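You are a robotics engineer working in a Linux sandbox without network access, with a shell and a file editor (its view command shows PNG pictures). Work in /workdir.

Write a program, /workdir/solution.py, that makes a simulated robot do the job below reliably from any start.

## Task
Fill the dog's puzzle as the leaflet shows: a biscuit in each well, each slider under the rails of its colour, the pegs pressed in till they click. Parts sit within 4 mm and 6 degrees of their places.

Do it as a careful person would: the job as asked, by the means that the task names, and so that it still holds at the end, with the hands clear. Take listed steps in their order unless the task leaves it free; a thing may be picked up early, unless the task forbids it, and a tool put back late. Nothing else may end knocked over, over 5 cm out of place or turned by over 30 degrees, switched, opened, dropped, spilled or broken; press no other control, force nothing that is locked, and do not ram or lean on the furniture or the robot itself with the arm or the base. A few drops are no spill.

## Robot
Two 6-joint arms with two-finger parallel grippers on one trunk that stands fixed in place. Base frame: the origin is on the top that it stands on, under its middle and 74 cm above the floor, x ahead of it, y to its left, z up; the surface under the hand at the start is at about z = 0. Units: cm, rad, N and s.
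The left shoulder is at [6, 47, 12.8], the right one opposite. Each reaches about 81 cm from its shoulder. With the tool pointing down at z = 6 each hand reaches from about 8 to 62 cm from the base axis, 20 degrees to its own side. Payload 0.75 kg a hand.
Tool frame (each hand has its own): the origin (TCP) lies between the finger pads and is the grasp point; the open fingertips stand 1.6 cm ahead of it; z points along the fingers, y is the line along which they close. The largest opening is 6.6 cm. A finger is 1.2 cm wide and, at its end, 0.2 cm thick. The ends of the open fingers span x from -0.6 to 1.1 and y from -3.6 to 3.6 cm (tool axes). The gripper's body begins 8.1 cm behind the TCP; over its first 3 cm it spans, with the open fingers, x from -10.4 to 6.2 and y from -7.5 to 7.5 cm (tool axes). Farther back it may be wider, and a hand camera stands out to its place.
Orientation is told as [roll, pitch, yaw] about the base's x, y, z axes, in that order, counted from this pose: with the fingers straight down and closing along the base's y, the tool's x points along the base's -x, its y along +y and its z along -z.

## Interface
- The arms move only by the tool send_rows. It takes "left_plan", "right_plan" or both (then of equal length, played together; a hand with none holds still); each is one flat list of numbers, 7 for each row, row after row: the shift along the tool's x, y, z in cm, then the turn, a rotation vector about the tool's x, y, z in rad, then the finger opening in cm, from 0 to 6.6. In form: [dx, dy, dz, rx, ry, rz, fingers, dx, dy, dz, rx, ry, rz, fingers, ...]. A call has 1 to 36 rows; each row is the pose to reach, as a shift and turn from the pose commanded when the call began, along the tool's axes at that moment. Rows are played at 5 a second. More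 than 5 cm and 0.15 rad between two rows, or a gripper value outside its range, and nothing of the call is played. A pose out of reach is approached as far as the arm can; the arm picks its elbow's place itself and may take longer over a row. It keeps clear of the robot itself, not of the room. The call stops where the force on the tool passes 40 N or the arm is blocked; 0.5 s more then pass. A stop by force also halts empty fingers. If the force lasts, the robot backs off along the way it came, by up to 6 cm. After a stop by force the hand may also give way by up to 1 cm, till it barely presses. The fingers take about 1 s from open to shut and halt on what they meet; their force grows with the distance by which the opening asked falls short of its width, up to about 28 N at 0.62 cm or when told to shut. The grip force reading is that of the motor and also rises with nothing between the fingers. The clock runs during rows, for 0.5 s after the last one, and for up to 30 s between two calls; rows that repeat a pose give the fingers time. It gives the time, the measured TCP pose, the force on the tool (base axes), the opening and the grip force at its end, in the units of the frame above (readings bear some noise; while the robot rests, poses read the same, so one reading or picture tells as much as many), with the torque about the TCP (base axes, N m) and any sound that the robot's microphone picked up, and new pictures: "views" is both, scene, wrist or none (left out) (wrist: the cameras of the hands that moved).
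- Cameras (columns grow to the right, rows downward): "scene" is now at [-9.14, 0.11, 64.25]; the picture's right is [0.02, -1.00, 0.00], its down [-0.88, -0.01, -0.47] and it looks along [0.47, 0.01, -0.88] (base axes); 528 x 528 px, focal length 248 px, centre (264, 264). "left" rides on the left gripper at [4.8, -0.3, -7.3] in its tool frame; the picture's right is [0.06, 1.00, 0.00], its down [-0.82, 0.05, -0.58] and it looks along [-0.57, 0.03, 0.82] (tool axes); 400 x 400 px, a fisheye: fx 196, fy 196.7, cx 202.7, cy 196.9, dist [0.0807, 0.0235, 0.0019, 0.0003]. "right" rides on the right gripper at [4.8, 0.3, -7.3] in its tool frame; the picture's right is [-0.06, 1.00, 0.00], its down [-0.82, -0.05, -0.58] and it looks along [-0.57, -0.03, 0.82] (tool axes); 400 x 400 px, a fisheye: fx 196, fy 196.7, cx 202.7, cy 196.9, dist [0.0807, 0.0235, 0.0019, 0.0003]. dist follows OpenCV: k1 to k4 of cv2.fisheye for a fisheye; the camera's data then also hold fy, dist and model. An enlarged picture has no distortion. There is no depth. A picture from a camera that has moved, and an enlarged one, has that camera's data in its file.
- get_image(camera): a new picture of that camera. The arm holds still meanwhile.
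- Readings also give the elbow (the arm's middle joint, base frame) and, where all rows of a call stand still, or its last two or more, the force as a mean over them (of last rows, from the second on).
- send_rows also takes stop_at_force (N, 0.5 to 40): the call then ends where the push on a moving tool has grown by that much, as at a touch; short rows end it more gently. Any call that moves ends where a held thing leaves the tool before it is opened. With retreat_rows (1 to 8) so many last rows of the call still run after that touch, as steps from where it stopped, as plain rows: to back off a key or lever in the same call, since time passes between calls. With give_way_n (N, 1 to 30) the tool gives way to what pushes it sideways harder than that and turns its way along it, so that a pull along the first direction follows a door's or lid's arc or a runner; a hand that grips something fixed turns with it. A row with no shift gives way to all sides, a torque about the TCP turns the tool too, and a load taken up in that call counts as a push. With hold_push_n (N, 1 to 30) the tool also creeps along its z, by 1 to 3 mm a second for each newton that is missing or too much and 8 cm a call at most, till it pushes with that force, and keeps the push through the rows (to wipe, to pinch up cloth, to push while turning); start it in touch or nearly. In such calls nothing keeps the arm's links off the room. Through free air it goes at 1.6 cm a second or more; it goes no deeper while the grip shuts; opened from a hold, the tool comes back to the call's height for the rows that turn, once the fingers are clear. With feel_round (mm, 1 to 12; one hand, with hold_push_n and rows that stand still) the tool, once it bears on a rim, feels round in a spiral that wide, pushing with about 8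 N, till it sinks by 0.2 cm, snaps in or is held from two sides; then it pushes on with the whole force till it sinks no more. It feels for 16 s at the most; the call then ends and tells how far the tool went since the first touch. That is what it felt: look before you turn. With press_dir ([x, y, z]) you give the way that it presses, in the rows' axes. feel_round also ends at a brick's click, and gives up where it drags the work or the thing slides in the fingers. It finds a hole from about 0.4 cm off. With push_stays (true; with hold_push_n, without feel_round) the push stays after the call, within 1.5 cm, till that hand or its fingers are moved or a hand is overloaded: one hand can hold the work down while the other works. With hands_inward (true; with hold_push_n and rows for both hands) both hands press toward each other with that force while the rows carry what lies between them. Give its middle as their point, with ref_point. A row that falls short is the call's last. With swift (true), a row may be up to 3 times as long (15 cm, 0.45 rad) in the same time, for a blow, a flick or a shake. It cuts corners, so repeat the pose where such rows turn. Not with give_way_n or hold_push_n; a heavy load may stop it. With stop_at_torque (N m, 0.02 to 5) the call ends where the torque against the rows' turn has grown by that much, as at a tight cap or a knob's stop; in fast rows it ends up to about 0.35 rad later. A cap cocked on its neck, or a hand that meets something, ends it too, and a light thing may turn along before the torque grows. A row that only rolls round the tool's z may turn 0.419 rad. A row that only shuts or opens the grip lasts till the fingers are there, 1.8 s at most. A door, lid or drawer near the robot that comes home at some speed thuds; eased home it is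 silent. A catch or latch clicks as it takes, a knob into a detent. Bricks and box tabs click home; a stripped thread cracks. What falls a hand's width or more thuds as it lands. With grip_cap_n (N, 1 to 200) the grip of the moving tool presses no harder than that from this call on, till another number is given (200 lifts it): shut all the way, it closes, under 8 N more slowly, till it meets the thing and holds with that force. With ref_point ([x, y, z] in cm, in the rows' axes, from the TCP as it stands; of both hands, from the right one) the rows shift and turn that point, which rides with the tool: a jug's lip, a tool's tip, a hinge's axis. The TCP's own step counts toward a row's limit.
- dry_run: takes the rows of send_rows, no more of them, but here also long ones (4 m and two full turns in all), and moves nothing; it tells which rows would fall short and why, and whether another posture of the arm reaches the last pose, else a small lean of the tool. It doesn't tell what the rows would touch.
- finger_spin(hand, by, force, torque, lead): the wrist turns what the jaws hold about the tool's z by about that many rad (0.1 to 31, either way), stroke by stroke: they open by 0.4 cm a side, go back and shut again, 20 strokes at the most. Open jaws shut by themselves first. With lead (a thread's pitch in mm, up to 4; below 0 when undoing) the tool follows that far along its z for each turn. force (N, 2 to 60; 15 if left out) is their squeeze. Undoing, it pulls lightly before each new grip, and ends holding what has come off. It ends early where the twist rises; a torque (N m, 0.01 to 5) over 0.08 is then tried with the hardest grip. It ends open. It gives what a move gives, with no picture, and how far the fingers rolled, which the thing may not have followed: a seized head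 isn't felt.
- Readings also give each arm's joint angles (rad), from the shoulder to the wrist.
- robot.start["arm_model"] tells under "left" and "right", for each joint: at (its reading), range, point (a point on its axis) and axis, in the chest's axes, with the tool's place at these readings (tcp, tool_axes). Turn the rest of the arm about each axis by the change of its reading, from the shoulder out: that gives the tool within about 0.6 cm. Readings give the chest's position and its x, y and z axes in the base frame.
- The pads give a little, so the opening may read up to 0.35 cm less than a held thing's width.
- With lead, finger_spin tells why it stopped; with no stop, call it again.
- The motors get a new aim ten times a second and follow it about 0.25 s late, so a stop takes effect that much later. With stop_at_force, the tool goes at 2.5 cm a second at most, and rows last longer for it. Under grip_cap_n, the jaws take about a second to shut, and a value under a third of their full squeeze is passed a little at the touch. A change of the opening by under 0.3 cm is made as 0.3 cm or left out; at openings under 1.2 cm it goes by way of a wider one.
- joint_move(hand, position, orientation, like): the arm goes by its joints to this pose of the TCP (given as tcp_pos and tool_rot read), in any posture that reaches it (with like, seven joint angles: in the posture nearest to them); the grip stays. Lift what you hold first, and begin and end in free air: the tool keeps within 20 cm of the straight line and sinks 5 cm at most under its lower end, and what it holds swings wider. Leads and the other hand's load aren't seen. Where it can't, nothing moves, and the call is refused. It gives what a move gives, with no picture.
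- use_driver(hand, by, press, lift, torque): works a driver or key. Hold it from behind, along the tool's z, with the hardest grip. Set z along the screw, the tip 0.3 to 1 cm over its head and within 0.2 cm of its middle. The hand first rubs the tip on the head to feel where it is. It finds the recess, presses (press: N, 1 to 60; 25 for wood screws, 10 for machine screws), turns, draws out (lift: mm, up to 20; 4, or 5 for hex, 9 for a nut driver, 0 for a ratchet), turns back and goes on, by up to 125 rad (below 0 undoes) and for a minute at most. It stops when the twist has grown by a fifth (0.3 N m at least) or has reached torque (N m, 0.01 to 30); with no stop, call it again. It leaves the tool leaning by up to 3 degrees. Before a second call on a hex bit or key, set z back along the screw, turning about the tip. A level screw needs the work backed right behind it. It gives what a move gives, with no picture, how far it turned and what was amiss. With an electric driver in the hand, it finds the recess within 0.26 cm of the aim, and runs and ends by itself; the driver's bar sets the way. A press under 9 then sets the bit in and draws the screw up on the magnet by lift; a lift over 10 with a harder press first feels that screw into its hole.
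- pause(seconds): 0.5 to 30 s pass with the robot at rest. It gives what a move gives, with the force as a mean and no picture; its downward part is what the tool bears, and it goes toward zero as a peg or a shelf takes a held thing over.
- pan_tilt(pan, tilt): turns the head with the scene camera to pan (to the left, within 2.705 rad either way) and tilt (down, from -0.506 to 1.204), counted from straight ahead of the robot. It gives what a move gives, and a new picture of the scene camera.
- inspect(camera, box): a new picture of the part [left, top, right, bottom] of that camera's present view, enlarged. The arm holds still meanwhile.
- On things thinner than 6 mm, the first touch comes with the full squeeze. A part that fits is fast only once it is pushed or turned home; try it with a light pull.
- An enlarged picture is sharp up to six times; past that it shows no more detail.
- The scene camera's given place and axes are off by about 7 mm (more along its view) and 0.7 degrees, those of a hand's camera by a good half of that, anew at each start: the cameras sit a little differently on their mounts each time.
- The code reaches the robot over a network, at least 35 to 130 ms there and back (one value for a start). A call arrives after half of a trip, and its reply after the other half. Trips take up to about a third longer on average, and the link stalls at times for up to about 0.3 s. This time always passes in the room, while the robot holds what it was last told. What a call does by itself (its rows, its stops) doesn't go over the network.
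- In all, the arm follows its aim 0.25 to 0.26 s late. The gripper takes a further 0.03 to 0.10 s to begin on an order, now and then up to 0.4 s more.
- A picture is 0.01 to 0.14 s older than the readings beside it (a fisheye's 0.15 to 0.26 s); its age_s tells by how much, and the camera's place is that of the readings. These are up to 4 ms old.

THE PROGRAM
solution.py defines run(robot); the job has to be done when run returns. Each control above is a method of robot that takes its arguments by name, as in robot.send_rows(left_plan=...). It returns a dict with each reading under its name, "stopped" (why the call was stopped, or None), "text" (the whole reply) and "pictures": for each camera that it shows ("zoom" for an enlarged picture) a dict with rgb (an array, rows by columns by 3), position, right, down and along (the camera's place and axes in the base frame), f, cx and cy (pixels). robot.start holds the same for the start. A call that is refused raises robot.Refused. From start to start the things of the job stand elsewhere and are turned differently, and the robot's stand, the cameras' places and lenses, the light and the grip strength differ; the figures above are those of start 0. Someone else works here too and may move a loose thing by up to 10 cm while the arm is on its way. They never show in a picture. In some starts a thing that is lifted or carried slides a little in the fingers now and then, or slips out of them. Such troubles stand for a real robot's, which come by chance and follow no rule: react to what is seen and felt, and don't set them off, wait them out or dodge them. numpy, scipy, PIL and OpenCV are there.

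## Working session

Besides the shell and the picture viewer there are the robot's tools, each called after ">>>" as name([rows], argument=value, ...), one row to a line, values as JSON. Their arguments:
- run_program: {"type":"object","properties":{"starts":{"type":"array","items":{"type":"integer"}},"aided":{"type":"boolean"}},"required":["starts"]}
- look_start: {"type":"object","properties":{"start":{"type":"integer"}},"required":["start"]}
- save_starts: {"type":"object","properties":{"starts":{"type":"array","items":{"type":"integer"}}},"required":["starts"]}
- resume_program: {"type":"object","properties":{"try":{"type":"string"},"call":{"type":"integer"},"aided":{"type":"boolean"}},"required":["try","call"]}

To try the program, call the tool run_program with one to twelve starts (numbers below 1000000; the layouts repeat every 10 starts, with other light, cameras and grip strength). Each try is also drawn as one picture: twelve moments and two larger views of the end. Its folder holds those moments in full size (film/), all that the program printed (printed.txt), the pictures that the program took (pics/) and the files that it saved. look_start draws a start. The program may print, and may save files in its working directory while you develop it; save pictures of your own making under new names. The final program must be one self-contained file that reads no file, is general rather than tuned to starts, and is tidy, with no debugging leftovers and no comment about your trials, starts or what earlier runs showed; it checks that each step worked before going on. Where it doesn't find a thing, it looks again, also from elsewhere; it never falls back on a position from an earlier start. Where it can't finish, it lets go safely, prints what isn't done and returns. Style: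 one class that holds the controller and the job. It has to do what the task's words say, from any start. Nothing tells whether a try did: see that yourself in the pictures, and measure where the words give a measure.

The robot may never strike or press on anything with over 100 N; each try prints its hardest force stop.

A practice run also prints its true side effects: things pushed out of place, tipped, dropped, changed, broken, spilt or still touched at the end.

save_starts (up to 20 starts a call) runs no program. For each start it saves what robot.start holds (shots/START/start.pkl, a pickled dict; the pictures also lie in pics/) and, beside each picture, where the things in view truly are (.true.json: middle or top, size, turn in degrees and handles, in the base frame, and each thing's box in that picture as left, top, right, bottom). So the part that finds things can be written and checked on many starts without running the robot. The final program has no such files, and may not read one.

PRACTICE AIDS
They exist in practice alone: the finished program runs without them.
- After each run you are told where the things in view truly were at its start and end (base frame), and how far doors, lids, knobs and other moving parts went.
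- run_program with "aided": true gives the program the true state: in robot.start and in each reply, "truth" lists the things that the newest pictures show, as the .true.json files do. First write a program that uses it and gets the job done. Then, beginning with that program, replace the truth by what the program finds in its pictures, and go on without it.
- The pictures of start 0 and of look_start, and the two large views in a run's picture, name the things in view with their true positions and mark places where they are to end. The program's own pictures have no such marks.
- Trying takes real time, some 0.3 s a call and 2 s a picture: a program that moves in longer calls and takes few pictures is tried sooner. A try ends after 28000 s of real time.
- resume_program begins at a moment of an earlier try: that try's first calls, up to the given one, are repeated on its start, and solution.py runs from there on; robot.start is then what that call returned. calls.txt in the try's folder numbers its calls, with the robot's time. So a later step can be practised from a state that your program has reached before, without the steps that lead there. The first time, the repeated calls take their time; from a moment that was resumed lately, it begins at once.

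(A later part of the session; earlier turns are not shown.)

```bash
cd /workdir; cat dev/p1_geom.py dev/p2_shapes.py dev/p4_arm.py
```

```text
"""Fill the dog's puzzle: biscuits into the wells, sliders under their rails, pegs into the holes.

Lengths are in cm, angles in rad, poses are 4 x 4 matrices.
"""
from itertools import product
from types import SimpleNamespace

import cv2
import numpy as np
from scipy.linalg import block_diag
from scipy.spatial import ConvexHull
from scipy.spatial.transform import Rotation

inv = np.linalg.inv
norm = np.linalg.norm


# ---------------------------------------------------------------- poses

def shift(x=0.0, y=0.0, z=0.0):
    pose = np.eye(4)
    pose[:3, 3] = x, y, z
    return pose


def turn(x=0.0, y=0.0, z=0.0):
    pose = np.eye(4)
    pose[:3, :3] = cv2.Rodrigues(np.array([x, y, z], float))[0]
    return pose


def flat(x, y, z, yaw):
    return shift(x, y, z) @ turn(z=yaw)


def apply(pose, points):
    return np.asarray(points, float) @ pose[:3, :3].T + pose[:3, 3]


def unit(vectors):
    return vectors / np.maximum(norm(vectors, axis=-1, keepdims=True), 1e-9)


def yaw_of(pose):
    return np.arctan2(pose[1, 0] - pose[0, 1], pose[0, 0] + pose[1, 1])


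def azimuth(vector):
    return np.arctan2(vector[1], vector[0])


def wrap(angle, period=2 * np.pi):
    return (angle + period / 2) % period - period / 2


def gap(pose, other):
    """The shift and the rotation vector, in world axes, that lead from other to pose."""
    spin = Rotation.from_matrix(pose[:3, :3] @ other[:3, :3].T).as_rotvec()
    return np.r_[pose[:3, 3] - other[:3, 3], spin]


def nudged(pose, step):
    """The pose shifted by step[:3] and turned about its origin by step[3:], in world axes."""
    moved = turn(*step[3:]) @ pose
    moved[:3, 3] = pose[:3, 3] + step[:3]
    return moved


# ---------------------------------------------------------------- cameras

def camera_pose(picture):
    axes = np.array([picture["right"], picture["down"], picture["along"]], float).T
    pose = shift(*picture["position"])
    pose[:3, :3] = Rotation.from_matrix(axes).as_matrix()
    return pose


def fisheye_radius(angle, dist):
    return angle * np.polyval([*dist[::-1], 1.0], angle ** 2)


def project(picture, points):
    """Array coordinates (column, row) of points given in the camera's axes."""
    f = np.array([picture["f"], picture.get("fy", picture["f"])])
    centre = np.array([picture["cx"], picture["cy"]]) - 0.5
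    if "dist" not in picture:
        return points[..., :2] / np.maximum(points[..., 2:], 1e-3) * f + centre
    off_axis = np.maximum(norm(points[..., :2], axis=-1, keepdims=True), 1e-9)
    angle = np.arctan2(off_axis, points[..., 2:])
    return points[..., :2] / off_axis * fisheye_radius(angle, picture["dist"]) * f + centre


def rays_of(picture, pixels):
    """Unit directions in the camera's axes of array coordinates (column, row)."""
    f = np.array([picture["f"], picture.get("fy", picture["f"])])
    plane = (np.asarray(pixels, float) + 0.5 - [picture["cx"], picture["cy"]]) / f
    radius = norm(plane, axis=-1, keepdims=True)
    if "dist" in picture:
        table = np.linspace(0, 1.6, 400)
        angle = np.interp(radius, fisheye_radius(table, picture["dist"]), table)
    else:
        angle = np.arctan(radius)
    return np.concatenate([unit(plane) * np.sin(angle), np.cos(angle)], axis=-1)


def sample(image, pixels):
    """Bilinear samples of a float32 image at an (n, m, 2) array of coordinates."""
    return cv2.remap(image, pixels.astype(np.float32), None, cv2.INTER_LINEAR,
                     borderMode=cv2.BORDER_REPLICATE)


def in_frame(picture, pixels, margin=3):
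    rows, columns = picture["rgb"].shape[:2]
    inside = (pixels >= margin).all(-1) & (pixels < [columns - margin, rows - margin]).all(-1)
    if "dist" in picture:
        inside &= norm(pixels - [picture["cx"], picture["cy"]], axis=-1) < 1.15 * picture["f"]
    return inside


# ---------------------------------------------------------------- solids

def solid(corners, paint, spacing=0.2):
    """A convex solid: its bounding planes, and points along its edges with the two faces there."""
    corners = np.asarray(corners, float)
    hull = ConvexHull(corners)
    normals = hull.equations[:, :3]
    marks = []
    for face, (triangle, neighbours) in enumerate(zip(hull.simplices, hull.neighbors)):
        for k, other in enumerate(neighbours):
            if other > face and normals[face] @ normals[other] < 1 - 1e-6:
                a, b = corners[np.delete(triangle, k)]
                count = max(1, round(norm(b - a) / spacing))
                marks += [np.r_[a + (b - a) * (i + 0.5) / count, (b - a) / count, normals[face], normals[other]]
                          for i in range(count)]
    middle = (corners.min(0) + corners.max(0)) / 2
    return SimpleNamespace(paint=paint, planes=np.unique(hull.equations.round(6) + 0.0, axis=0), corners=corners,
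                           marks=np.array(marks), middle=middle, radius=norm(corners - middle, axis=1).max())


def block(xs, ys, zs, paint, spacing=0.2):
    return solid([(x, y, z) for x in xs for y in ys for z in zs], paint, spacing)


def lathe(profile, paint, x=0.0, y=0.0, sides=32):
    """A convex solid of revolution about an upright axis; the profile lists (radius, height)."""
    angles = np.arange(sides) * 2 * np.pi / sides
    return solid([(x + r * np.cos(a), y + r * np.sin(a), z) for r, z in profile for a in angles], paint)


def middle_of(shape):
    corners = np.concatenate([body.corners for body in shape])
    return (corners.min(0) + corners.max(0)) / 2


def foot_of(shape, pose):
    """The height of a shape's lowest point in this pose."""
    return min(apply(pose, body.corners)[:, 2].min() for body in shape)


def room_between(one, other):
    """About how far two things are apart; below zero if they overlap."""
    least = np.inf
    for a, b in ((one, other), (other, one)):
        points = apply(inv(b.pose) @ a.pose, np.concatenate([body.marks[:, :3] for body in a.shape]))
        least = min(least, *((points @ body.planes[:, :3].T + body.planes[:, 3]).max(1).min() for body in b.shape))
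    return least


def entry_depths(body, eye, directions):
    """How far each ray from the eye runs till it enters a solid (infinite if it misses)."""
    depths = np.full(len(directions), np.inf)
    to_middle = body.middle - eye
    near = np.flatnonzero((directions @ to_middle) ** 2 > to_middle @ to_middle - body.radius ** 2)
    if len(near):
        slope = directions[near] @ body.planes[:, :3].T
        slope[np.abs(slope) < 1e-9] = 1e-9
        cross = -(body.planes[:, :3] @ eye + body.planes[:, 3]) / slope
        enter = np.where(slope < 0, cross, -np.inf).max(1)
        leave = np.where(slope > 0, cross, np.inf).min(1)
        depths[near] = np.where((enter < leave) & (enter > 0), enter, np.inf)
    return depths


def cast(things, eye, directions):
    """For rays from the eye: depth of the first hit, index of the thing and of the paint (-1 if none)."""
    depth = np.full(len(directions), np.inf)
    owner = np.full(len(directions), -1)
    paint = np.full(len(directions), -1)
    for index, thing in enumerate(things):
        local_eye = apply(inv(thing.pose), eye)
        local = directions @ thing.pose[:3, :3]
        for body in thing.shape:
            hit = entry_depths(body, local_eye, local)
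            closer = hit < depth
            depth[closer], owner[closer], paint[closer] = hit[closer], index, body.paint
    return depth, owner, paint


# ---------------------------------------------------------------- the things of the job

RED, YELLOW, BLUE, GREEN, WOOD, TRAY, BAKE, WHITE, BLACK, TABLE = range(10)
COLOURS = (RED, YELLOW, BLUE, GREEN)
TABLE_COLOUR = (148, 117, 75)
PAINTS = {  # the spread of each paint's tint, and its colours from deep shade to full light
    RED: (0.20, [(46, 3, 2), (79, 6, 4), (117, 13, 8), (157, 25, 18), (190, 55, 45)]),
    YELLOW: (0.16, [(56, 35, 2), (106, 71, 6), (149, 106, 13), (181, 137, 25), (235, 190, 55)]),
    BLUE: (0.22, [(2, 7, 29), (6, 18, 52), (13, 35, 85), (27, 56, 118), (60, 95, 175)]),
    GREEN: (0.22, [(5, 26, 4), (12, 47, 10), (22, 74, 20), (40, 105, 38), (75, 145, 70)]),
    WOOD: (0.10, [(22, 8, 3), (55, 25, 8), (94, 51, 20), (118, 69, 32), (165, 110, 70)]),
    TRAY: (0.08, [(18, 20, 19), (33, 37, 37), (49, 54, 56), (75, 82, 86)]),
    BAKE: (0.07, [(55, 34, 9), (77, 49, 16), (135, 95, 45), (184, 139, 72), (245, 198, 115)]),
    WHITE: (0.08, [(70, 63, 52), (146, 133, 112), (204, 193, 174), (255, 250, 240)]),
    BLACK: (0.10, [(0, 0, 0), (7, 5, 4), (11, 9, 7), (25, 22, 18)]),
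    TABLE: (0.07, [(70, 50, 26), (99, 73, 40), (145, 112, 68), (177, 144, 96), (220, 182, 130)]),
}

# The puzzle's frame has y along its two channels. Each half of a channel is a bay with a well, rails and a hole.
BAYS = [(1, 1), (-1, 1), (1, -1), (-1, -1)]
HALF_BOARD = np.array([8.5, 13.5])
CHANNEL_X, WELL_Y, HOLE_Y, ENTRY_Y = 4.0, 3.6, 7.72, 10.0
TRAY_TOP, WELL_FLOOR, HOLE_FLOOR, CHANNEL_FLOOR, RIDGE_TOP, RAIL_TOP = 0.9, 0.7, 0.7, 2.4, 3.06, 3.5


def board_shape(paints):
    """The puzzle with rails of these paints, bay by bay; wells and holes are drawn as dark patches."""
    (half_x, half_y), patch = HALF_BOARD, (CHANNEL_FLOOR, CHANNEL_FLOOR + 0.01)
    base, ridge = (0, CHANNEL_FLOOR), (CHANNEL_FLOOR - 0.01, RIDGE_TOP)
    shape = [block((-7, 7), (-0.6, 0.6), ridge, WOOD, 0.4)]
    shape += [block((-half_x, half_x), ys, base, WOOD, 0.4) for ys in ((-half_y, -6), (-1.2, 1.2), (6, half_y))]
    shape += [block(xs, (-6, 6), base, WOOD, 0.4) for xs in ((-half_x, -5.44), (-2.56, 2.56), (5.44, half_x))]
    shape += [block(xs, (-half_y, half_y), ridge, WOOD, 0.4) for xs in ((-half_x, -6.4), (-1.6, 1.6), (6.4, half_x))]
    for (side, end), paint in zip(BAYS, paints):
        x = side * CHANNEL_X
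        shape += [block((x + k * 1.85, x + k * 3.15), (end * 0.6, end * 6.3), (3.08, RAIL_TOP), paint) for k in (1, -1)]
        shape.append(block((x - 1.44, x + 1.44), (end * 1.2, end * 6.0), patch, BLACK))
        shape.append(lathe([(0.96, z) for z in patch], BLACK, x, end * HOLE_Y))
    return shape


def slider_shape(paint):
    plate = [(i * x, j * y, z) for x, y in ((2.98, 2.04), (2.73, 2.29)) for i in (1, -1) for j in (1, -1) for z in (0, 0.58)]
    return [solid(plate, paint), lathe([(1.1, 0.58), (1.1, 2.68), (0.78, 3.0)], paint)]


def biscuit_shape():
    waist = [(x, j * y, z) for x in (-1.55, 1.55) for j in (1, -1)
             for y, z in ((0.43, 0.05), (0.58, 0.15), (0.58, 1.09), (0.43, 1.24))]
    return [solid(waist, BAKE)] + [lathe([(0.54, 0), (0.54, 1.2), (0.46, 1.28)], BAKE, x, y, 20)
                                   for x in (-1.555, 1.555) for y in (-0.475, 0.475)]


def peg_shape():
    return [lathe([(0.75, 0), (0.9, 0.15), (0.9, 3.46)], WHITE),
            lathe([(1.22, 3.46), (1.35, 3.62), (1.35, 4.8), (0.93, 5.22)], WHITE)]


def jaw_shapes(opening, sections, paint, spacing):
    """A solid on each jaw, through cross sections (z, least x, greatest x, inner y, outer y) in the tool frame."""
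    return [solid([(x, side * (opening / 2 + y), z) for z, *bounds in sections for x in bounds[:2] for y in bounds[2:]],
                  paint, spacing) for side in (1, -1)]


def finger_shape(opening):
    return jaw_shapes(opening, [(1.6, -0.16, 0.85, -0.015, 0.145), (-3.8, -2.1, 1.92, 0.535, 2.565)], BLACK, 0.2)


def palm_shape(opening):
    sections = [(-3.6, -2.5, 2.2, 0.45, 2.6), (-4.6, -3, 3, 0.5, 2.9), (-5.8, -3, 3.1, 0.5, 3), (-8.1, -2.2, 2.2, 0.6, 3)]
    return jaw_shapes(opening, sections, BLACK, 5) + [block((-3, 2.6), (-7.5, 7.5), (-11, -7.7), BLACK, 5)]


def thing(shape, pose, **facts):
    return SimpleNamespace(shape=shape, pose=pose, **facts)


def new_part(paint, pose):
    """A loose part. Once it is seated it has a bay, and it is sure once that needs no more checking."""
    return thing(SHAPES[paint], pose, kind=KINDS[paint], paint=paint, bay=None, sure=False)


def centre_of(part):
    return apply(part.pose, middle_of(part.shape))


def is_toppled(part):
    return part.pose[2, 2] < 0.7


def spun(part, pose, spin):
    """A pose of the part, turned about its axis by as much of this spin as leaves its looks the same."""
    return pose @ turn(z=spin if part.kind == "peg" else np.pi * round(spin / np.pi))


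def yaws(attitude, span, count):
    return [turn(z=span * k / count) @ attitude for k in range(count)]


SHAPES = {BAKE: biscuit_shape(), WHITE: peg_shape(), **{paint: slider_shape(paint) for paint in COLOURS}}
SLAB = [block(*np.outer(HALF_BOARD, (-1, 1)), (0, RIDGE_TOP), WOOD, 5)]
SOCKET = [lathe([(1.8, 0), (1.8, 1.2)], TRAY)]
LEAFLET = [solid([(x, y, z) for x, z in ((0, 0), (9.6, 26.5), (19.3, 0)) for y in (-21, 21)], WHITE, 2)]
HAND_BODY = block((-10.4, 6.2), (-7.5, 7.5), (-11.1, -8.1), BLACK, 1)
KINDS = {BAKE: "biscuit", **dict.fromkeys(COLOURS, "slider"), WHITE: "peg"}
PLACES = {"biscuit": (WELL_Y, WELL_FLOOR), "slider": (WELL_Y, CHANNEL_FLOOR), "peg": (HOLE_Y, HOLE_FLOOR)}
PEG_LEAN = 1.44  # of a peg that lies on its side
ATTITUDES = {  # the ways in which a part can rest, upright first
    "biscuit": [yaws(np.eye(4), np.pi, 18), yaws(turn(x=np.pi / 2), np.pi, 18)],
    "slider": [yaws(np.eye(4), np.pi, 18), yaws(turn(x=2.09), 2 * np.pi, 24), yaws(turn(y=2.3), 2 * np.pi, 24)],
    "peg": [[np.eye(4)], yaws(turn(y=PEG_LEAN), 2 * np.pi, 24), [turn(y=np.pi)]],
}


# ---------------------------------------------------------------- kinematics

JOINTS = [0, 1, 3, 4, 5, 6]
FINGERS_DOWN = turn(y=np.pi)


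def hand_pose(place, yaw, tilt=0.0):
    """A tool pose with the fingers down, leaning away from the hand's camera by the tilt."""
    return flat(*place, yaw) @ turn(y=-tilt) @ FINGERS_DOWN


def chain_of(start, side):
    model = start["arm_model"][side]
    chest = np.array(start["chest position"])
    tool = shift(*(chest + model["tcp"]))
    tool[:3, :3] = Rotation.from_matrix(np.array(model["tool_axes"]).T).as_matrix()
    return SimpleNamespace(angles=np.array(model["at"])[JOINTS], limits=np.array(model["range"])[JOINTS], tool=tool,
                           points=np.array(model["point"])[JOINTS] + chest, axes=unit(np.array(model["axis"])[JOINTS]))


def forward(chain, angles):
    """The tool's pose at these joint angles, and how it shifts and turns with each of them."""
    link = np.eye(4)
    points, axes = np.zeros((2, 6, 3))
    for k, (point, axis, change) in enumerate(zip(chain.points, chain.axes, angles - chain.angles)):
        points[k], axes[k] = apply(link, point), link[:3, :3] @ axis
        link = link @ shift(*point) @ turn(*(axis * change)) @ shift(*-point)
    pose = link @ chain.tool
    return pose, np.c_[np.cross(axes, pose[:3, 3] - points), axes].T


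def elbow_at(chain, angles):
    swing, lean = (turn(*(chain.axes[k] * (angles - chain.angles)[k])) for k in (0, 1))
    return chain.points[1] + apply(swing @ lean, chain.points[2] - chain.points[1])


def inverse(chain, pose, angles):
    """The joint angles, near the given ones, that bring the tool to the pose; None if there are none."""
    for _ in range(40):
        here, jacobian = forward(chain, angles)
        step = np.linalg.lstsq(jacobian, gap(pose, here), rcond=None)[0]
        angles = angles + step * min(1.0, 0.3 / max(np.abs(step).max(), 1e-9))
        if np.abs(step).max() < 1e-4:
            return angles
    return None


def between(start, end, longest, widest):
    """Evenly spaced poses after start up to end, no farther apart than the given shift and turn."""
    change = gap(end, start)
    count = max(1, int(np.ceil(max(norm(change[:3]) / longest, norm(change[3:]) / widest))))
    return [nudged(start, change * k / count) for k in range(1, count + 1)]


def error_terms(chain, angles):
    """How the usual flaws of an arm (joint zeros, sag, its stand) each move the tool off its reading."""
    pose, jacobian = forward(chain, angles)
    sag = jacobian[:, 1:5] * jacobian[2, 1:5] / 50
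    stand = np.r_[np.cross(np.eye(3), pose[:3, 3] - chain.points[0]).T, np.eye(3)]
    return np.c_[0.035 * jacobian, 0.02 * sag, np.eye(6, 3), 0.012 * stand]


def lag_scale(chain, angles):
    """The joints' friction here against its usual value; the shoulder's grows with the arm's reach."""
    reach = abs(forward(chain, angles)[1][2, 1])
    return np.array([1, (reach + 10) / 45, 1, 1, 1, 1])
```

```bash
cd /workdir; cat dev/p3_vision.py; cat dev/devrun.py; cat dev/sum.sh dev/story.sh
```

```text
# ---------------------------------------------------------------- colours

def paint_table(gloss):
    """For each of 64^3 colours, how well it fits each paint in some light or shade, with this much white added."""
    levels = np.sqrt(np.maximum((np.arange(64, dtype=np.float32) * 4 + 2) ** 2 - gloss ** 2, 0))
    logs = np.log(np.stack(np.meshgrid(levels, levels, levels, indexing="ij"), -1) + 10)
    light = logs.mean(-1)
    tint = logs - light[..., None]
    table = np.zeros((64, 64, 64, len(PAINTS)), np.float32)
    for paint, (spread, shades) in PAINTS.items():
        known = np.log(np.array(shades) + 10.0)
        known_light = known.mean(1)
        due = np.stack([np.interp(light, known_light, channel - known_light) for channel in known.T], -1)
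        beyond = light - np.clip(light, known_light[0], known_light[-1])
        distance = ((tint - due) ** 2).sum(-1) / spread ** 2 + beyond ** 2 / 0.02
        table[..., paint] = 1 / (1 + distance / 4) ** 3
    return table


MATT = paint_table(0)
GLOSSY = np.max([paint_table(gloss) for gloss in np.linspace(0, 14, 20) ** 2], axis=0)


def develop(picture, gains):
    """Adds to a picture its balanced colours and, for each paint, maps of where it is and where gloss may hide it."""
    colours = cv2.GaussianBlur(picture["rgb"].astype(np.float32), (0, 0), 0.6) * np.float32(gains)
    index = tuple(np.minimum(colours / 4, 63).astype(int).transpose(2, 0, 1))
    maps, glossy = (np.ascontiguousarray(table[index].transpose(2, 0, 1)) for table in (MATT, GLOSSY))
    maps /= maps.sum(0) + 0.02
    maps[BLACK] = -0.9 * np.log(colours.mean(-1) + 10)
    return dict(picture, colours=colours, maps=maps, glossy=0.7 * glossy / (glossy + 0.1))


def biscuit_map(picture):
    """Where biscuits are: their paint's map, less what the puzzle's wood adds to it."""
    return np.clip(1.3 * picture["maps"][BAKE] - 0.5 * picture["maps"][WOOD], 0, 1)


def rule_out_table(picture, outlines):
    """Counts the table's colour as a biscuit's within these outlines: in glare or shade the two look the same."""
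    covered = np.zeros(picture["rgb"].shape[:2], np.uint8)
    for corners in outlines:
        cv2.fillConvexPoly(covered, cv2.convexHull(np.int32(corners)), 1)
    picture["maps"][BAKE] += picture["maps"][TABLE] * cv2.erode(covered, np.ones((7, 7)))


def table_gains(picture):
    """Colour gains that give the table, the commonest warm surface in view, its usual colour."""
    pixels = picture["rgb"][::3, ::3].reshape(-1, 3).astype(float) + 4
    red, blue = np.log(pixels[:, 0] / pixels[:, 1]), np.log(pixels[:, 2] / pixels[:, 1])
    warm = (np.abs(red - 0.24) < 0.18) & (np.abs(blue + 0.48) < 0.22) & (pixels[:, 1] > 50)
    if warm.sum() < 200:
        return np.ones(3)
    return np.array(TABLE_COLOUR) / (np.median(pixels[warm], axis=0) - 4)


def pixel_grid(picture, stride):
    rows, columns = picture["rgb"].shape[:2]
    pixels = np.stack(np.meshgrid(np.arange(0, columns, stride), np.arange(0, rows, stride)), -1).reshape(-1, 2)
    return pixels[in_frame(picture, pixels)]


def render(picture, camera, things, stride):
    """A grid of pixels with their rays (world axes) and the depth, thing and paint that each should show."""
    pixels = pixel_grid(picture, stride)
    rays = rays_of(picture, pixels) @ camera[:3, :3].T
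    return (pixels, rays, *cast(things, camera[:3, 3], rays))


# ---------------------------------------------------------------- fitting shapes to pictures

def outline(picture, camera, movers, others):
    """The visible points on the silhouettes of the movers, with what the fit needs to know of each."""
    eye = camera[:3, 3]
    found = []
    for index, thing in enumerate(movers):
        local_eye = apply(inv(thing.pose), eye)
        for body in thing.shape:
            point, step, first, second = np.split(body.marks, 4, axis=1)
            view = local_eye - point
            rim = (view * first).sum(1) * (view * second).sum(1) < 0
            outward = unit(np.cross(step, view))
            outward *= np.sign((outward * (first + second)).sum(1, keepdims=True))
            labels = np.tile([index, body.paint], (len(point), 1))
            found.append(np.c_[labels, point, apply(thing.pose, point), step @ thing.pose[:3, :3].T,
                               outward @ thing.pose[:3, :3].T][rim])
    found = np.concatenate(found)
    to_camera = inv(camera)
    found = found[in_frame(picture, project(picture, apply(to_camera, found[:, 5:8])), 5)]
    owner, paint = found[:, 0].astype(int), found[:, 1].astype(int)
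    local, world, step, outward = np.split(found[:, 2:], 4, axis=1)
    distance = norm(world - eye, axis=1)
    margin = (2.0 * distance / picture["f"])[:, None] * outward
    depth, _, behind = cast(movers + others, eye, unit(np.r_[world + margin, world - margin] - eye))
    count = len(world)
    clear = (depth[:count] > distance - 0.1) & (behind[:count] != paint) & (behind[count:] == paint)
    pixel = project(picture, apply(to_camera, world))
    along = project(picture, apply(to_camera, world + step)) - pixel
    normal = unit(along[:, ::-1] * [1, -1])
    normal *= np.sign((normal * (project(picture, apply(to_camera, world + margin)) - pixel)).sum(1, keepdims=True))
    foot = (local[:, 2] < 0.16) & (paint != WHITE) & (paint != BLACK)  # such an edge blends into its shadow
    weight = np.clip(norm(along, axis=1) / 5, 0.05, 1.0) * np.where(foot, 0.2 * (paint != WOOD), 1)
    return SimpleNamespace(owner=owner[clear], paint=paint[clear], local=local[clear], pixel=pixel[clear],
                           normal=normal[clear], weight=weight[clear])


def find_edges(picture, rim, reach):
    """Along each outline point's normal: where its paint ends, and how plain that edge is (0 to 1)."""
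    offsets = np.arange(-reach - 3, reach + 3.1, 0.5)
    spots = rim.pixel[:, None] + offsets[:, None] * rim.normal[:, None]
    colours = sample(picture["colours"], spots)
    like = np.zeros((2, *spots.shape[:2]), np.float32)
    for paint in np.unique(rim.paint):
        like[:, rim.paint == paint] = [sample(picture[key][paint], spots[rim.paint == paint]) for key in ("maps", "glossy")]
    count = len(offsets) - 12
    inside = sum(like[..., k:k + count] for k in (0, 1, 2, 3)) / 4
    outside = sum(like[..., k:k + count] for k in (9, 10, 11, 12)) / 4
    slope = norm(colours[:, 7:7 + count] - colours[:, 5:5 + count], axis=2)
    plain = np.clip((inside - outside).max(0), 0, 1) * np.minimum(slope / 8, 1)
    middle = offsets[6:6 + count]
    peak = np.zeros_like(slope, bool)
    peak[:, 1:-1] = (slope[:, 1:-1] >= slope[:, :-2]) & (slope[:, 1:-1] > slope[:, 2:])
    score = peak * plain * np.sqrt(slope) / (1 + (middle / reach) ** 2)
    best = np.clip(score.argmax(1), 1, count - 2)
    row = np.arange(len(best))
    before, top, after = (slope[row, best + k] for k in (-1, 0, 1))
    fine = np.clip(0.25 * (after - before) / np.maximum(2 * top - before - after, 1e-3), -0.5, 0.5)
    return rim.pixel + (middle[best] + fine)[:, None] * rim.normal, (plain * peak)[row, best]


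def riding(camera, riders):
    return [thing(rider.shape, camera @ rider.pose) for rider in riders]


def fit(picture, camera, camera_slack, things, slacks, riders=(), reaches=(8, 4, 2.5)):
    """Moves the camera and the things till their outlines lie on the edges in the picture.

    A slack gives, as a spread for each of three shifts and three turns in world axes, how far a pose may be
    from its first guess; or it gives such changes as the columns of a matrix.
    Riders, posed in the camera's axes, only hide what is behind them.
    Returns the poses, how much of each outline should show, and the share of that which was found.
    """
    guesses = [camera] + [item.pose for item in things]
    freedom = block_diag(*(np.diag(slack) if np.ndim(slack) == 1 else slack for slack in (camera_slack, *slacks)))
    freedom = freedom[:, freedom.any(0)]
    used = np.zeros(freedom.shape[1])
    poses = list(guesses)
    expected = matched = np.zeros(len(things))
    for reach in reaches:
        movers = [thing(item.shape, pose) for item, pose in zip(things, poses[1:])]
        rim = outline(picture, poses[0], movers, riding(poses[0], riders))
        if not len(rim.pixel):
            break
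        edges, plain = find_edges(picture, rim, reach)
        trust = np.clip((plain - 0.1) / 0.3, 0, 1) * rim.weight
        for tolerance in np.geomspace(reach, max(0.6, reach / 5), 4):
            own = np.array(poses[1:])[rim.owner]
            world = np.einsum("nij,nj->ni", own[:, :3, :3], rim.local) + own[:, :3, 3]
            probes = world[:, None] + np.r_[np.zeros((1, 3)), 0.01 * np.eye(3)]
            across = ((project(picture, apply(inv(poses[0]), probes)) - edges[:, None]) * rim.normal[:, None]).sum(2)
            miss, slope = across[:, 0], (across[:, 1:] - across[:, :1]) / 0.01
            rows = np.zeros((len(world), len(poses), 6))
            rows[:, 0] = -np.c_[slope, np.cross(world - poses[0][:3, 3], slope)]
            rows[np.arange(len(world)), rim.owner + 1] = np.c_[slope, np.cross(world - own[:, :3, 3], slope)]
            rows = rows.reshape(len(world), -1) @ freedom
            weights = trust / (1 + (miss / tolerance) ** 2) ** 2
            used -= np.linalg.solve(rows.T @ (rows * weights[:, None]) + np.eye(len(used)), rows.T @ (weights * miss) + used)
            poses = [nudged(guess, step) for guess, step in zip(guesses, (freedom @ used).reshape(-1, 6))]
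        expected = np.bincount(rim.owner, rim.weight, len(things))
        matched = np.bincount(rim.owner, trust * (np.abs(miss) < 1.5), len(things))
    return SimpleNamespace(camera=poses[0], poses=poses[1:], expected=expected, share=matched / (expected + 1))


def aim(picture, camera, things, riders, span):
    """Turns the camera, by up to span about each axis, till the things' paints fall on their colours."""
    _, rays, _, owner, paint = render(picture, camera, things + riding(camera, riders), 7)
    useful = (owner >= 0) & (owner < len(things)) & (paint != BLACK)
    rays, paint = rays[useful] @ camera[:3, :3], paint[useful]
    if len(paint) < 20:
        return camera
    weights = 1 / np.sqrt(np.bincount(paint)[paint] + 20.0)
    soft = np.array([cv2.blur(layer, (5, 5)) for layer in picture["maps"]])
    size = np.array(soft.shape[:0:-1]) - 1

    def score(angles):
        column, row = np.clip(project(picture, rays @ turn(*angles)[:3, :3]), 0, size).round().astype(int).T
        return soft[paint, row, column] @ weights

    best = np.zeros(3)
    for stride, count, rolls in ((0.025, int(span / 0.025), 2), (0.012, 1, 2), (0.006, 1, 1)):
        steps = product(range(-count, count + 1), range(-count, count + 1), range(-2 * rolls, 2 * rolls + 1, 2))
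        best = max((best + stride * np.array(step) for step in steps), key=score)
    return camera @ turn(*best)


# ---------------------------------------------------------------- searching the scene picture

def ground_point(picture, camera, pixel, height):
    ray = camera[:3, :3] @ rays_of(picture, pixel)
    return camera[:3, 3] + ray * (height - camera[2, 3]) / ray[2]


def patches(like, least):
    """The convex outlines of a map's regions of at least so many pixels."""
    mask = cv2.morphologyEx(np.uint8(cv2.blur(like, (5, 5)) > 0.5), cv2.MORPH_OPEN, np.ones((5, 5)))
    regions = cv2.findContours(mask, cv2.RETR_EXTERNAL, cv2.CHAIN_APPROX_SIMPLE)[0]
    return [cv2.convexHull(region) for region in regions if cv2.contourArea(region) > least]


def silhouette(picture, camera, item, corner, side):
    """A square mask, from this corner of the picture on, of the pixels that the thing covers."""
    mask = np.zeros((side, side), np.uint8)
    for body in item.shape:
        pixels = project(picture, apply(inv(camera) @ item.pose, body.corners)) - corner
        cv2.fillConvexPoly(mask, cv2.convexHull(np.int32(pixels * 16)), 1, shift=4)
    return mask


def peaks(like, width, least):
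    """The pixels at which a map, blurred over this width, peaks above the least value; the highest first."""
    soft = cv2.blur(cv2.blur(like, (width, width)), (width, width))
    rows, columns = np.nonzero((soft > least) & (soft >= cv2.dilate(soft, np.ones((width, width)))))
    return np.c_[columns, rows][np.argsort(-soft[rows, columns])]


def best_match(picture, camera, like, pixel, shape, attitudes, level):
    """The pose, in one of the attitudes on a top at this level, in which a shape stands out best near a pixel.

    Returns how well it stands out in the map (0 to 1, less for a toppled shape), and that pose.
    """
    middle = middle_of(shape)
    scale = picture["f"] / (ground_point(picture, camera, pixel, level) - camera[:3, 3]).dot(camera[:3, 2])
    radius = 1.3 * scale * max(norm(body.corners - middle, axis=1).max() for body in shape)
    half, play = int(radius) + 6, int(radius / 3)
    window = cv2.getRectSubPix(like, (2 * (half + play) + 1,) * 2, tuple(map(float, pixel)))
    best = (-1.0, None)
    for attitude in attitudes:
        centre = apply(attitude, middle)
        height = level + centre[2] - foot_of(shape, attitude)
        pose = shift(*(ground_point(picture, camera, pixel, height) - centre)) @ attitude
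        mask = silhouette(picture, camera, thing(shape, pose), pixel - half, 2 * half + 1)
        ring = cv2.dilate(mask, np.ones((9, 9))) - mask
        response = cv2.matchTemplate(window, np.float32(mask / mask.sum() - ring / ring.sum()), cv2.TM_CCORR)
        _, score, _, offset = cv2.minMaxLoc(response * (1 if attitude[2, 2] > 0.7 else 0.85))
        if score > best[0]:
            best = score, shift(*(ground_point(picture, camera, pixel + offset - play, height) - centre)) @ attitude
    return best


import pickle, traceback, time, os, sys
np.set_printoptions(precision=2, suppress=True, linewidth=220)
LOG = open('log.txt', 'w', buffering=1)
_print = print
QUIET = True
def say(*a): _print(*a, file=LOG)
def print(*a):
    say("PRINT", *a)
    if not (QUIET and a[0] == "Trouble:"): _print(*a)
    e = sys.exc_info()[1]
    if e is not None and type(e) is not RuntimeError and 'reach' not in str(e): say(traceback.format_exc())
_fit = fit; LAST = {}
def fit(picture, camera, camera_slack, things, slacks, riders=(), *a, **k):
    found = _fit(picture, camera, camera_slack, things, slacks, riders, *a, **k)
    if np.any(camera_slack): LAST['look'] = picture, found, list(things), list(riders)
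    return found
class Spy:
    def __init__(s, robot): s.r = robot; s.start = robot.start; s.Refused = robot.Refused; s.n = 0; s.truth = robot.start.get('truth'); s.t = 0; s.calls = []; s.pics = 0
    def __getattr__(s, name):
        def call(**k):
            r = getattr(s.r, name)(**k); s.n += 1; s.t = r.get('t', s.t); s.pics += len(r.get('pictures') or {})
            if r.get('pictures') and r.get('truth'): s.truth = r['truth']
            extra = {a: b for a, b in r.items() if not a.startswith(('left', 'right', 'chest', 'head', 'stopped in')) and a not in ('t', 'text', 'pictures', 'truth', 'taken') and b}
            if extra and name != 'dry_run': say(f'  #{s.n} t={s.t} {name}', extra)
            s.calls.append((name, k, {a: b for a, b in r.items() if a not in ('pictures', 'truth')}))
            return r
        return call
class Dev(PuzzleFiller):
    k = 0
    def F(s, arm): return np.array(s.reply.get(arm.side + "_mean force", s.reply[arm.side + "_wrist_force"]))
    def rel(s, pose):
        p = inv(s.board.pose) @ pose
        return f'{p[:3,3]} yaw {np.degrees(wrap(yaw_of(p)-np.pi/2,np.pi)):.1f} lean {np.degrees(p[:2,2]).round(1)}' + ('' if p[2, 2] > .7 else f' TOPPLED {p[:3,2]}')
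    def true_rel(s, part, pose):
        T = s.robot.truth or []
        bd = [t for t in T if 'dog' in t['name']]
        if bd: s.tb = flat(*bd[0]['centre'][:2], 0, wrap(np.radians(bd[0]['yaw'] + 90), np.pi))
        c = [t for t in T if part.kind in t['name'] and 'board' not in t['name']]
        if not c or not hasattr(s, 'tb'): return ''
        want = apply(inv(s.board.pose), apply(pose, middle_of(part.shape)))
        t = min(c, key=lambda t: norm(apply(inv(s.tb), t['centre']) - want)); p = apply(inv(s.tb), t['centre'])
        return f" | est-true {want-p} z {t['foot_top_z']} tyaw {np.degrees(wrap(np.radians(t['yaw'])-yaw_of(s.tb)-np.pi/2,np.pi)):.0f} tilt {t['tilt']}"
    def photo(s, arm):
        s.raw = super().photo(arm); return s.raw
    def state(s, **more): return pickle.dumps(dict({k: v for k, v in vars(s).items() if k in 'arms board parts bays scene_camera trays sockets leaflets misses wall stops grasps sounds'.split()}, **more))
    def draw(s, items, camera, riders, name):
        picture = s.view.picture
        rim = outline(picture, camera, items, riding(camera, riders[:1]))
        im = cv2.resize((255 * (picture['colours'].clip(0, 255) / 255.) ** .7).astype('uint8'), None, fx=1.5, fy=1.5, interpolation=cv2.INTER_CUBIC)
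        if len(rim.pixel):
            e, pl = find_edges(picture, rim, 2.5)
            for (u, v), ok in zip(rim.pixel, pl > .25): cv2.circle(im, (int(((u + .5) * 1.5 - .5) * 16), int(((v + .5) * 1.5 - .5) * 16)), 10, (0, 255, 0) if ok else (255, 0, 255), -1, cv2.LINE_AA, 4)
        cv2.imwrite(name, im[..., ::-1])
    def look(s, arm, target=None, **kw):
        before = s.tool(arm); state = s.state(arm=arm, target=target)
        out = super().look(arm, target, **kw); s.k += 1
        picture, found, near, riders = s.last_look = LAST['look']; g = gap(s.tool(arm), before)
        msg = f'look {s.k} #{s.robot.n} {arm.side} corr {g[:3]} {np.degrees(g[3:]).round(1)} all {found.share@found.expected/max(1,found.expected.sum()):.2f}/{found.expected.sum():.0f} brd {found.share[0]:.2f}'
        items = [s.bare_board()] + near[1:] if target and target.kind == 'biscuit' else list(near)
        if arm.load:
            w = s.tool(arm) @ arm.load.pose; p = arm.load.pose; items.append(thing(arm.load.shape, w))
            msg += f' | load {arm.load.share:.2f} w={arm.width} hand {p[:3,3]} {np.degrees(np.arctan2(-p[0,2],-p[2,2])):.1f} at {s.rel(w)}' + s.true_rel(arm.load, w)
        if target: msg += f' | {target.kind} {target.share:.2f} at {s.rel(target.pose)}' + s.true_rel(target, target.pose); items.append(target)
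        say(msg); s.draw(items, s.view.camera, riders, f'look{s.k:03d}.jpg')
        with open(f'look{s.k:03d}.pkl', 'wb') as f: pickle.dump(dict(raw=s.raw, state=state, truth=s.robot.truth), f)
        return out
    def measure(s, part, likely, *a):
        out = super().measure(part, likely, *a)
        if out and not hasattr(part, 'grip') or out and all(arm.load is not part for arm in s.arms): say('  UNLIKELY', part.kind)
        if len(likely[0]) > 3:
            say(f'  identify {part.kind} {part.share:.2f} at {s.rel(part.pose)}' + s.true_rel(part, part.pose)); s.draw([part], s.view.camera, s.view.blinds, f'look{s.k:03d}b.jpg')
        return out
    def overview(s, *a):
        p = super().overview(*a); s.k += 1; cv2.imwrite(f'view{s.k:03d}.jpg', p['rgb'][..., ::-1])
        with open(f'view{s.k:03d}.pkl', 'wb') as f: pickle.dump(dict(raw={a: b for a, b in p.items() if a not in ('maps', 'colours', 'glossy')}, state=s.state(), truth=s.robot.truth), f)
        return p
    def survey(s, *a):
        super().survey(*a); say(f'survey {s.k} #{s.robot.n} board', s.board.pose[:2, 3], round(np.degrees(yaw_of(s.board.pose)), 1), 'wall', s.wall, 'seated', sum(bool(p.bay) for p in s.parts), ' | '.join(f"{p.kind[0]}{p.paint if p.paint<4 else ''} {apply(inv(s.board.pose),p.pose[:3,3]).round(1)}{'' if p.pose[2,2]>.9 else ' lying'}" for p in s.parts if not p.bay))
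    def settle(s, arm, goal, tolerance):
        n = s.robot.n; m = super().settle(arm, goal, tolerance)
        if s.robot.n > n: say(f'  settle {s.robot.n-n} left {m[:3]} {np.degrees(m[3:]).round(1)}')
        return m
    def move(s, arm, *goals, **kw):
        super().move(arm, *goals, **kw); m = gap(s.tool(arm), goals[-1])
        say(f'  move #{s.robot.n} {arm.side[0]} {"T" if kw.get("touching") else ""} to {apply(inv(s.board.pose), goals[-1][:3,3]) if s.board else ""} off {m[:3]} {np.degrees(m[3:]).round(1)} F {s.F(arm).round(0)} lag {(s.lag(arm)*1000).round(0)}' + (f' load {apply(inv(s.board.pose), s.load_pose(arm)[:3,3])} w {arm.width}' if arm.load else ''))
    def grip(s, arm, *a):
        super().grip(arm, *a); say(f'  grip {np.round(a,2)} -> {arm.width} {s.reply[arm.side+"_gripper_force"]}')
    def press(s, arm, force, *a):
        out = super().press(arm, force, *a); say(f'  press {force} -> {s.rel(s.tool(arm) @ (arm.load.pose if arm.load else np.eye(4)))} F {s.F(arm).round(1)} w {arm.width}'); return out
    def plan_grasp(s, arm, part, bay):
        g = super().plan_grasp(arm, part, bay); t = part.pose @ g.hold
        say(f'== pick {part.kind} t={s.robot.t} #{s.robot.n} {"direct" if g.direct else "INDIRECT"} z-axis {t[:3,2]} y-axis {t[:3,1]} open {g.opening:.2f} room {s.room_for(thing(finger_shape(g.opening) + [HAND_BODY], t), part):.2f}'); return g
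    def shows(s, picture, camera, part):
        ok = super().shows(picture, camera, part)
        if part.bay and not ok: say('  NOT SHOWN', part.kind, s.rel(part.pose))
        if ok and not part.bay: say('  FALLEN in well', s.rel(part.pose))
        return ok
    def command(s, arm, pose):
        b = arm.read; t = s.robot.t; super().command(arm, pose); say(f'  command #{s.robot.n} moved {gap(arm.read, b)[:3]} in {s.robot.t-t:.1f}s F {s.F(arm).round(0)}')
    def measure_load(s, part):
        t = part.taken; super().measure_load(part)
        if part.taken is not t: say('  LOOSE FIT', gap(part.taken, t)[:3], np.degrees(gap(part.taken, t)[3:]).round(1))
    def put_down(s, arm): say('== put down'); super().put_down(arm)
def run(robot):
    spy = Spy(robot); t0 = time.time()
    try: Dev(spy).run()
    except Exception: say(traceback.format_exc()); _print(traceback.format_exc()[-300:])
    say('elbow max y', max([0] + [r['left_elbow'][1] for n, k, r in spy.calls if 'left_elbow' in r]))
    say('end', spy.n, 'calls', spy.pics, 'pictures', spy.t, 's; real', round(time.time() - t0), 'cpu', round(time.process_time()))
    pickle.dump(spy.calls, open('calls.pkl', 'wb'))
#!/bin/bash
# short digest of runs
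for d in "$@"; do echo "### $d"; grep -E "^(PRINT|end|elbow|Traceback|[A-Za-z]*Error)|NOT SHOWN|FALLEN|LOOSE|UNLIKELY|INDIRECT|held up|thud|identify|== put|== DROP" $d/log.txt | cut -c1-${W:-200} | uniq | head -${N:-25}; echo "snaps $(grep -c snap $d/log.txt) $(grep -m1 -o 'wall [0-9.]*' $d/log.txt)"; done
#!/bin/bash
# one-line story of runs
for r in "$@"; do echo "## $r"; grep -E "^PRINT|== DROP|== put|== pick" runs/$r/log.txt | sed -E 's/PRINT Trouble: (the )?//; s/== DROP.*/D/; s/== pick (\w+) .*(direct|INDIRECT).*/P\2/; s/Pdirect/p/; s/PINDIRECT/I/; s/== put down/put/; s/\w+ slipped out of the fingers/slip/' | cut -c1-60 | tr '\n' ';' | sed 's/D;slip/DROP/g'; echo; done
```

```bash
cd /workdir; cat dev/xins.py; cat dev/ed.py; ls runs | tail -15; ls runs/027* | head -30
```

```text
import glob,re,sys,numpy as np,collections
np.set_printoptions(precision=2,suppress=True,linewidth=200)
V=lambda s:np.array(s.split(),float)
R=[]
for f in sorted(sum((glob.glob(f'runs/{a}/log.txt') for a in sys.argv[1:]),[])):
    L=open(f).read().split('\n'); kind=None
    for i,l in enumerate(L):
        if l.startswith('== pick'): kind=l.split()[2]
        m=re.search(r'move #\d+ (.) T to \[([^\]]*)\] off \[([^\]]*)\].* load \[([^\]]*)\]',l)
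        if not m or kind=='biscuit': continue
        j=i-1
        while L[j].startswith('  settle'): j-=1
        if not(L[j].startswith('look') and '| load' in L[j]): continue
        z=V(re.search(r' at \[([^\]]*)\]',L[j]).group(1))
        if z[2]<2.6 and kind=='slider': continue
        load=V(m.group(4)); nxt=' '.join(L[i+1:i+5])
        stage=0 if 'press 6' not in L[i+1] else 1 if 'first touch' not in L[i+2] else 2 if ' T to' not in L[i+4] else 3
        y=7.72 if kind=='peg' else 10
        R.append((kind,m.group(1),int(np.sign(load[0])),int(np.sign(load[1])),stage,load[0]-4*np.sign(load[0]),load[1]-y*np.sign(load[1]),load[2],f.split('/')[1],i+1))
for key in sorted({r[:4] for r in R}):
    g=[r for r in R if r[:4]==key]; a=np.array([r[5:8] for r in g])
    print(key,len(g),np.bincount([r[4] for r in g],minlength=4),'mean',a.mean(0),'sd',a.std(0))
for r in R:
    if r[4]>0 and r[0]=='peg': print(r[:5],np.array(r[5:8]),*r[8:])
import re
class Ed:
    def __init__(s,f): s.f='/workdir/dev/'+f+'.py'; s.p=open(s.f).read()
    def sub(s,a,b,n=1):
        assert s.p.count(a)==n,(s.p.count(a),a); s.p=s.p.replace(a,b); s.save()
    def method(s,name,text):
        """replace a method or function by name"""
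        m=re.search(r'^( *)def '+name+r'\(.*?(?=^\1(?:def |# ---)|^(?:def |class |# ---)|\Z)',s.p,re.S|re.M); assert m,name
        tail=re.search(r'\n*\Z',m.group(0)).group(0)
        s.p=s.p[:m.start()]+(text.strip('\n')+tail if text.strip() else '')+s.p[m.end():]; s.save()
    def save(s): open(s.f,'w').write(s.p)
026_start6
026_start7
026_start9
027_start100
027_start101
027_start102
027_start103
027_start104
027_start105
027_start106
027_start107
027_start108
027_start109
027_start1213
027_start1319
runs/027_start100:
calls.pkl
calls.txt
film
film.png
log.txt
look002.jpg
look002.pkl
look003.jpg
look003.pkl
look004.jpg
look004.pkl
look005.jpg
look005.pkl
look006.jpg
look006.pkl
look007.jpg
look007.pkl
look008.jpg
look008.pkl
look009.jpg
look009.pkl
look010.jpg
look010.pkl
look011.jpg
look011.pkl
look012.jpg
look012.pkl
look013.jpg
look013.pkl
```

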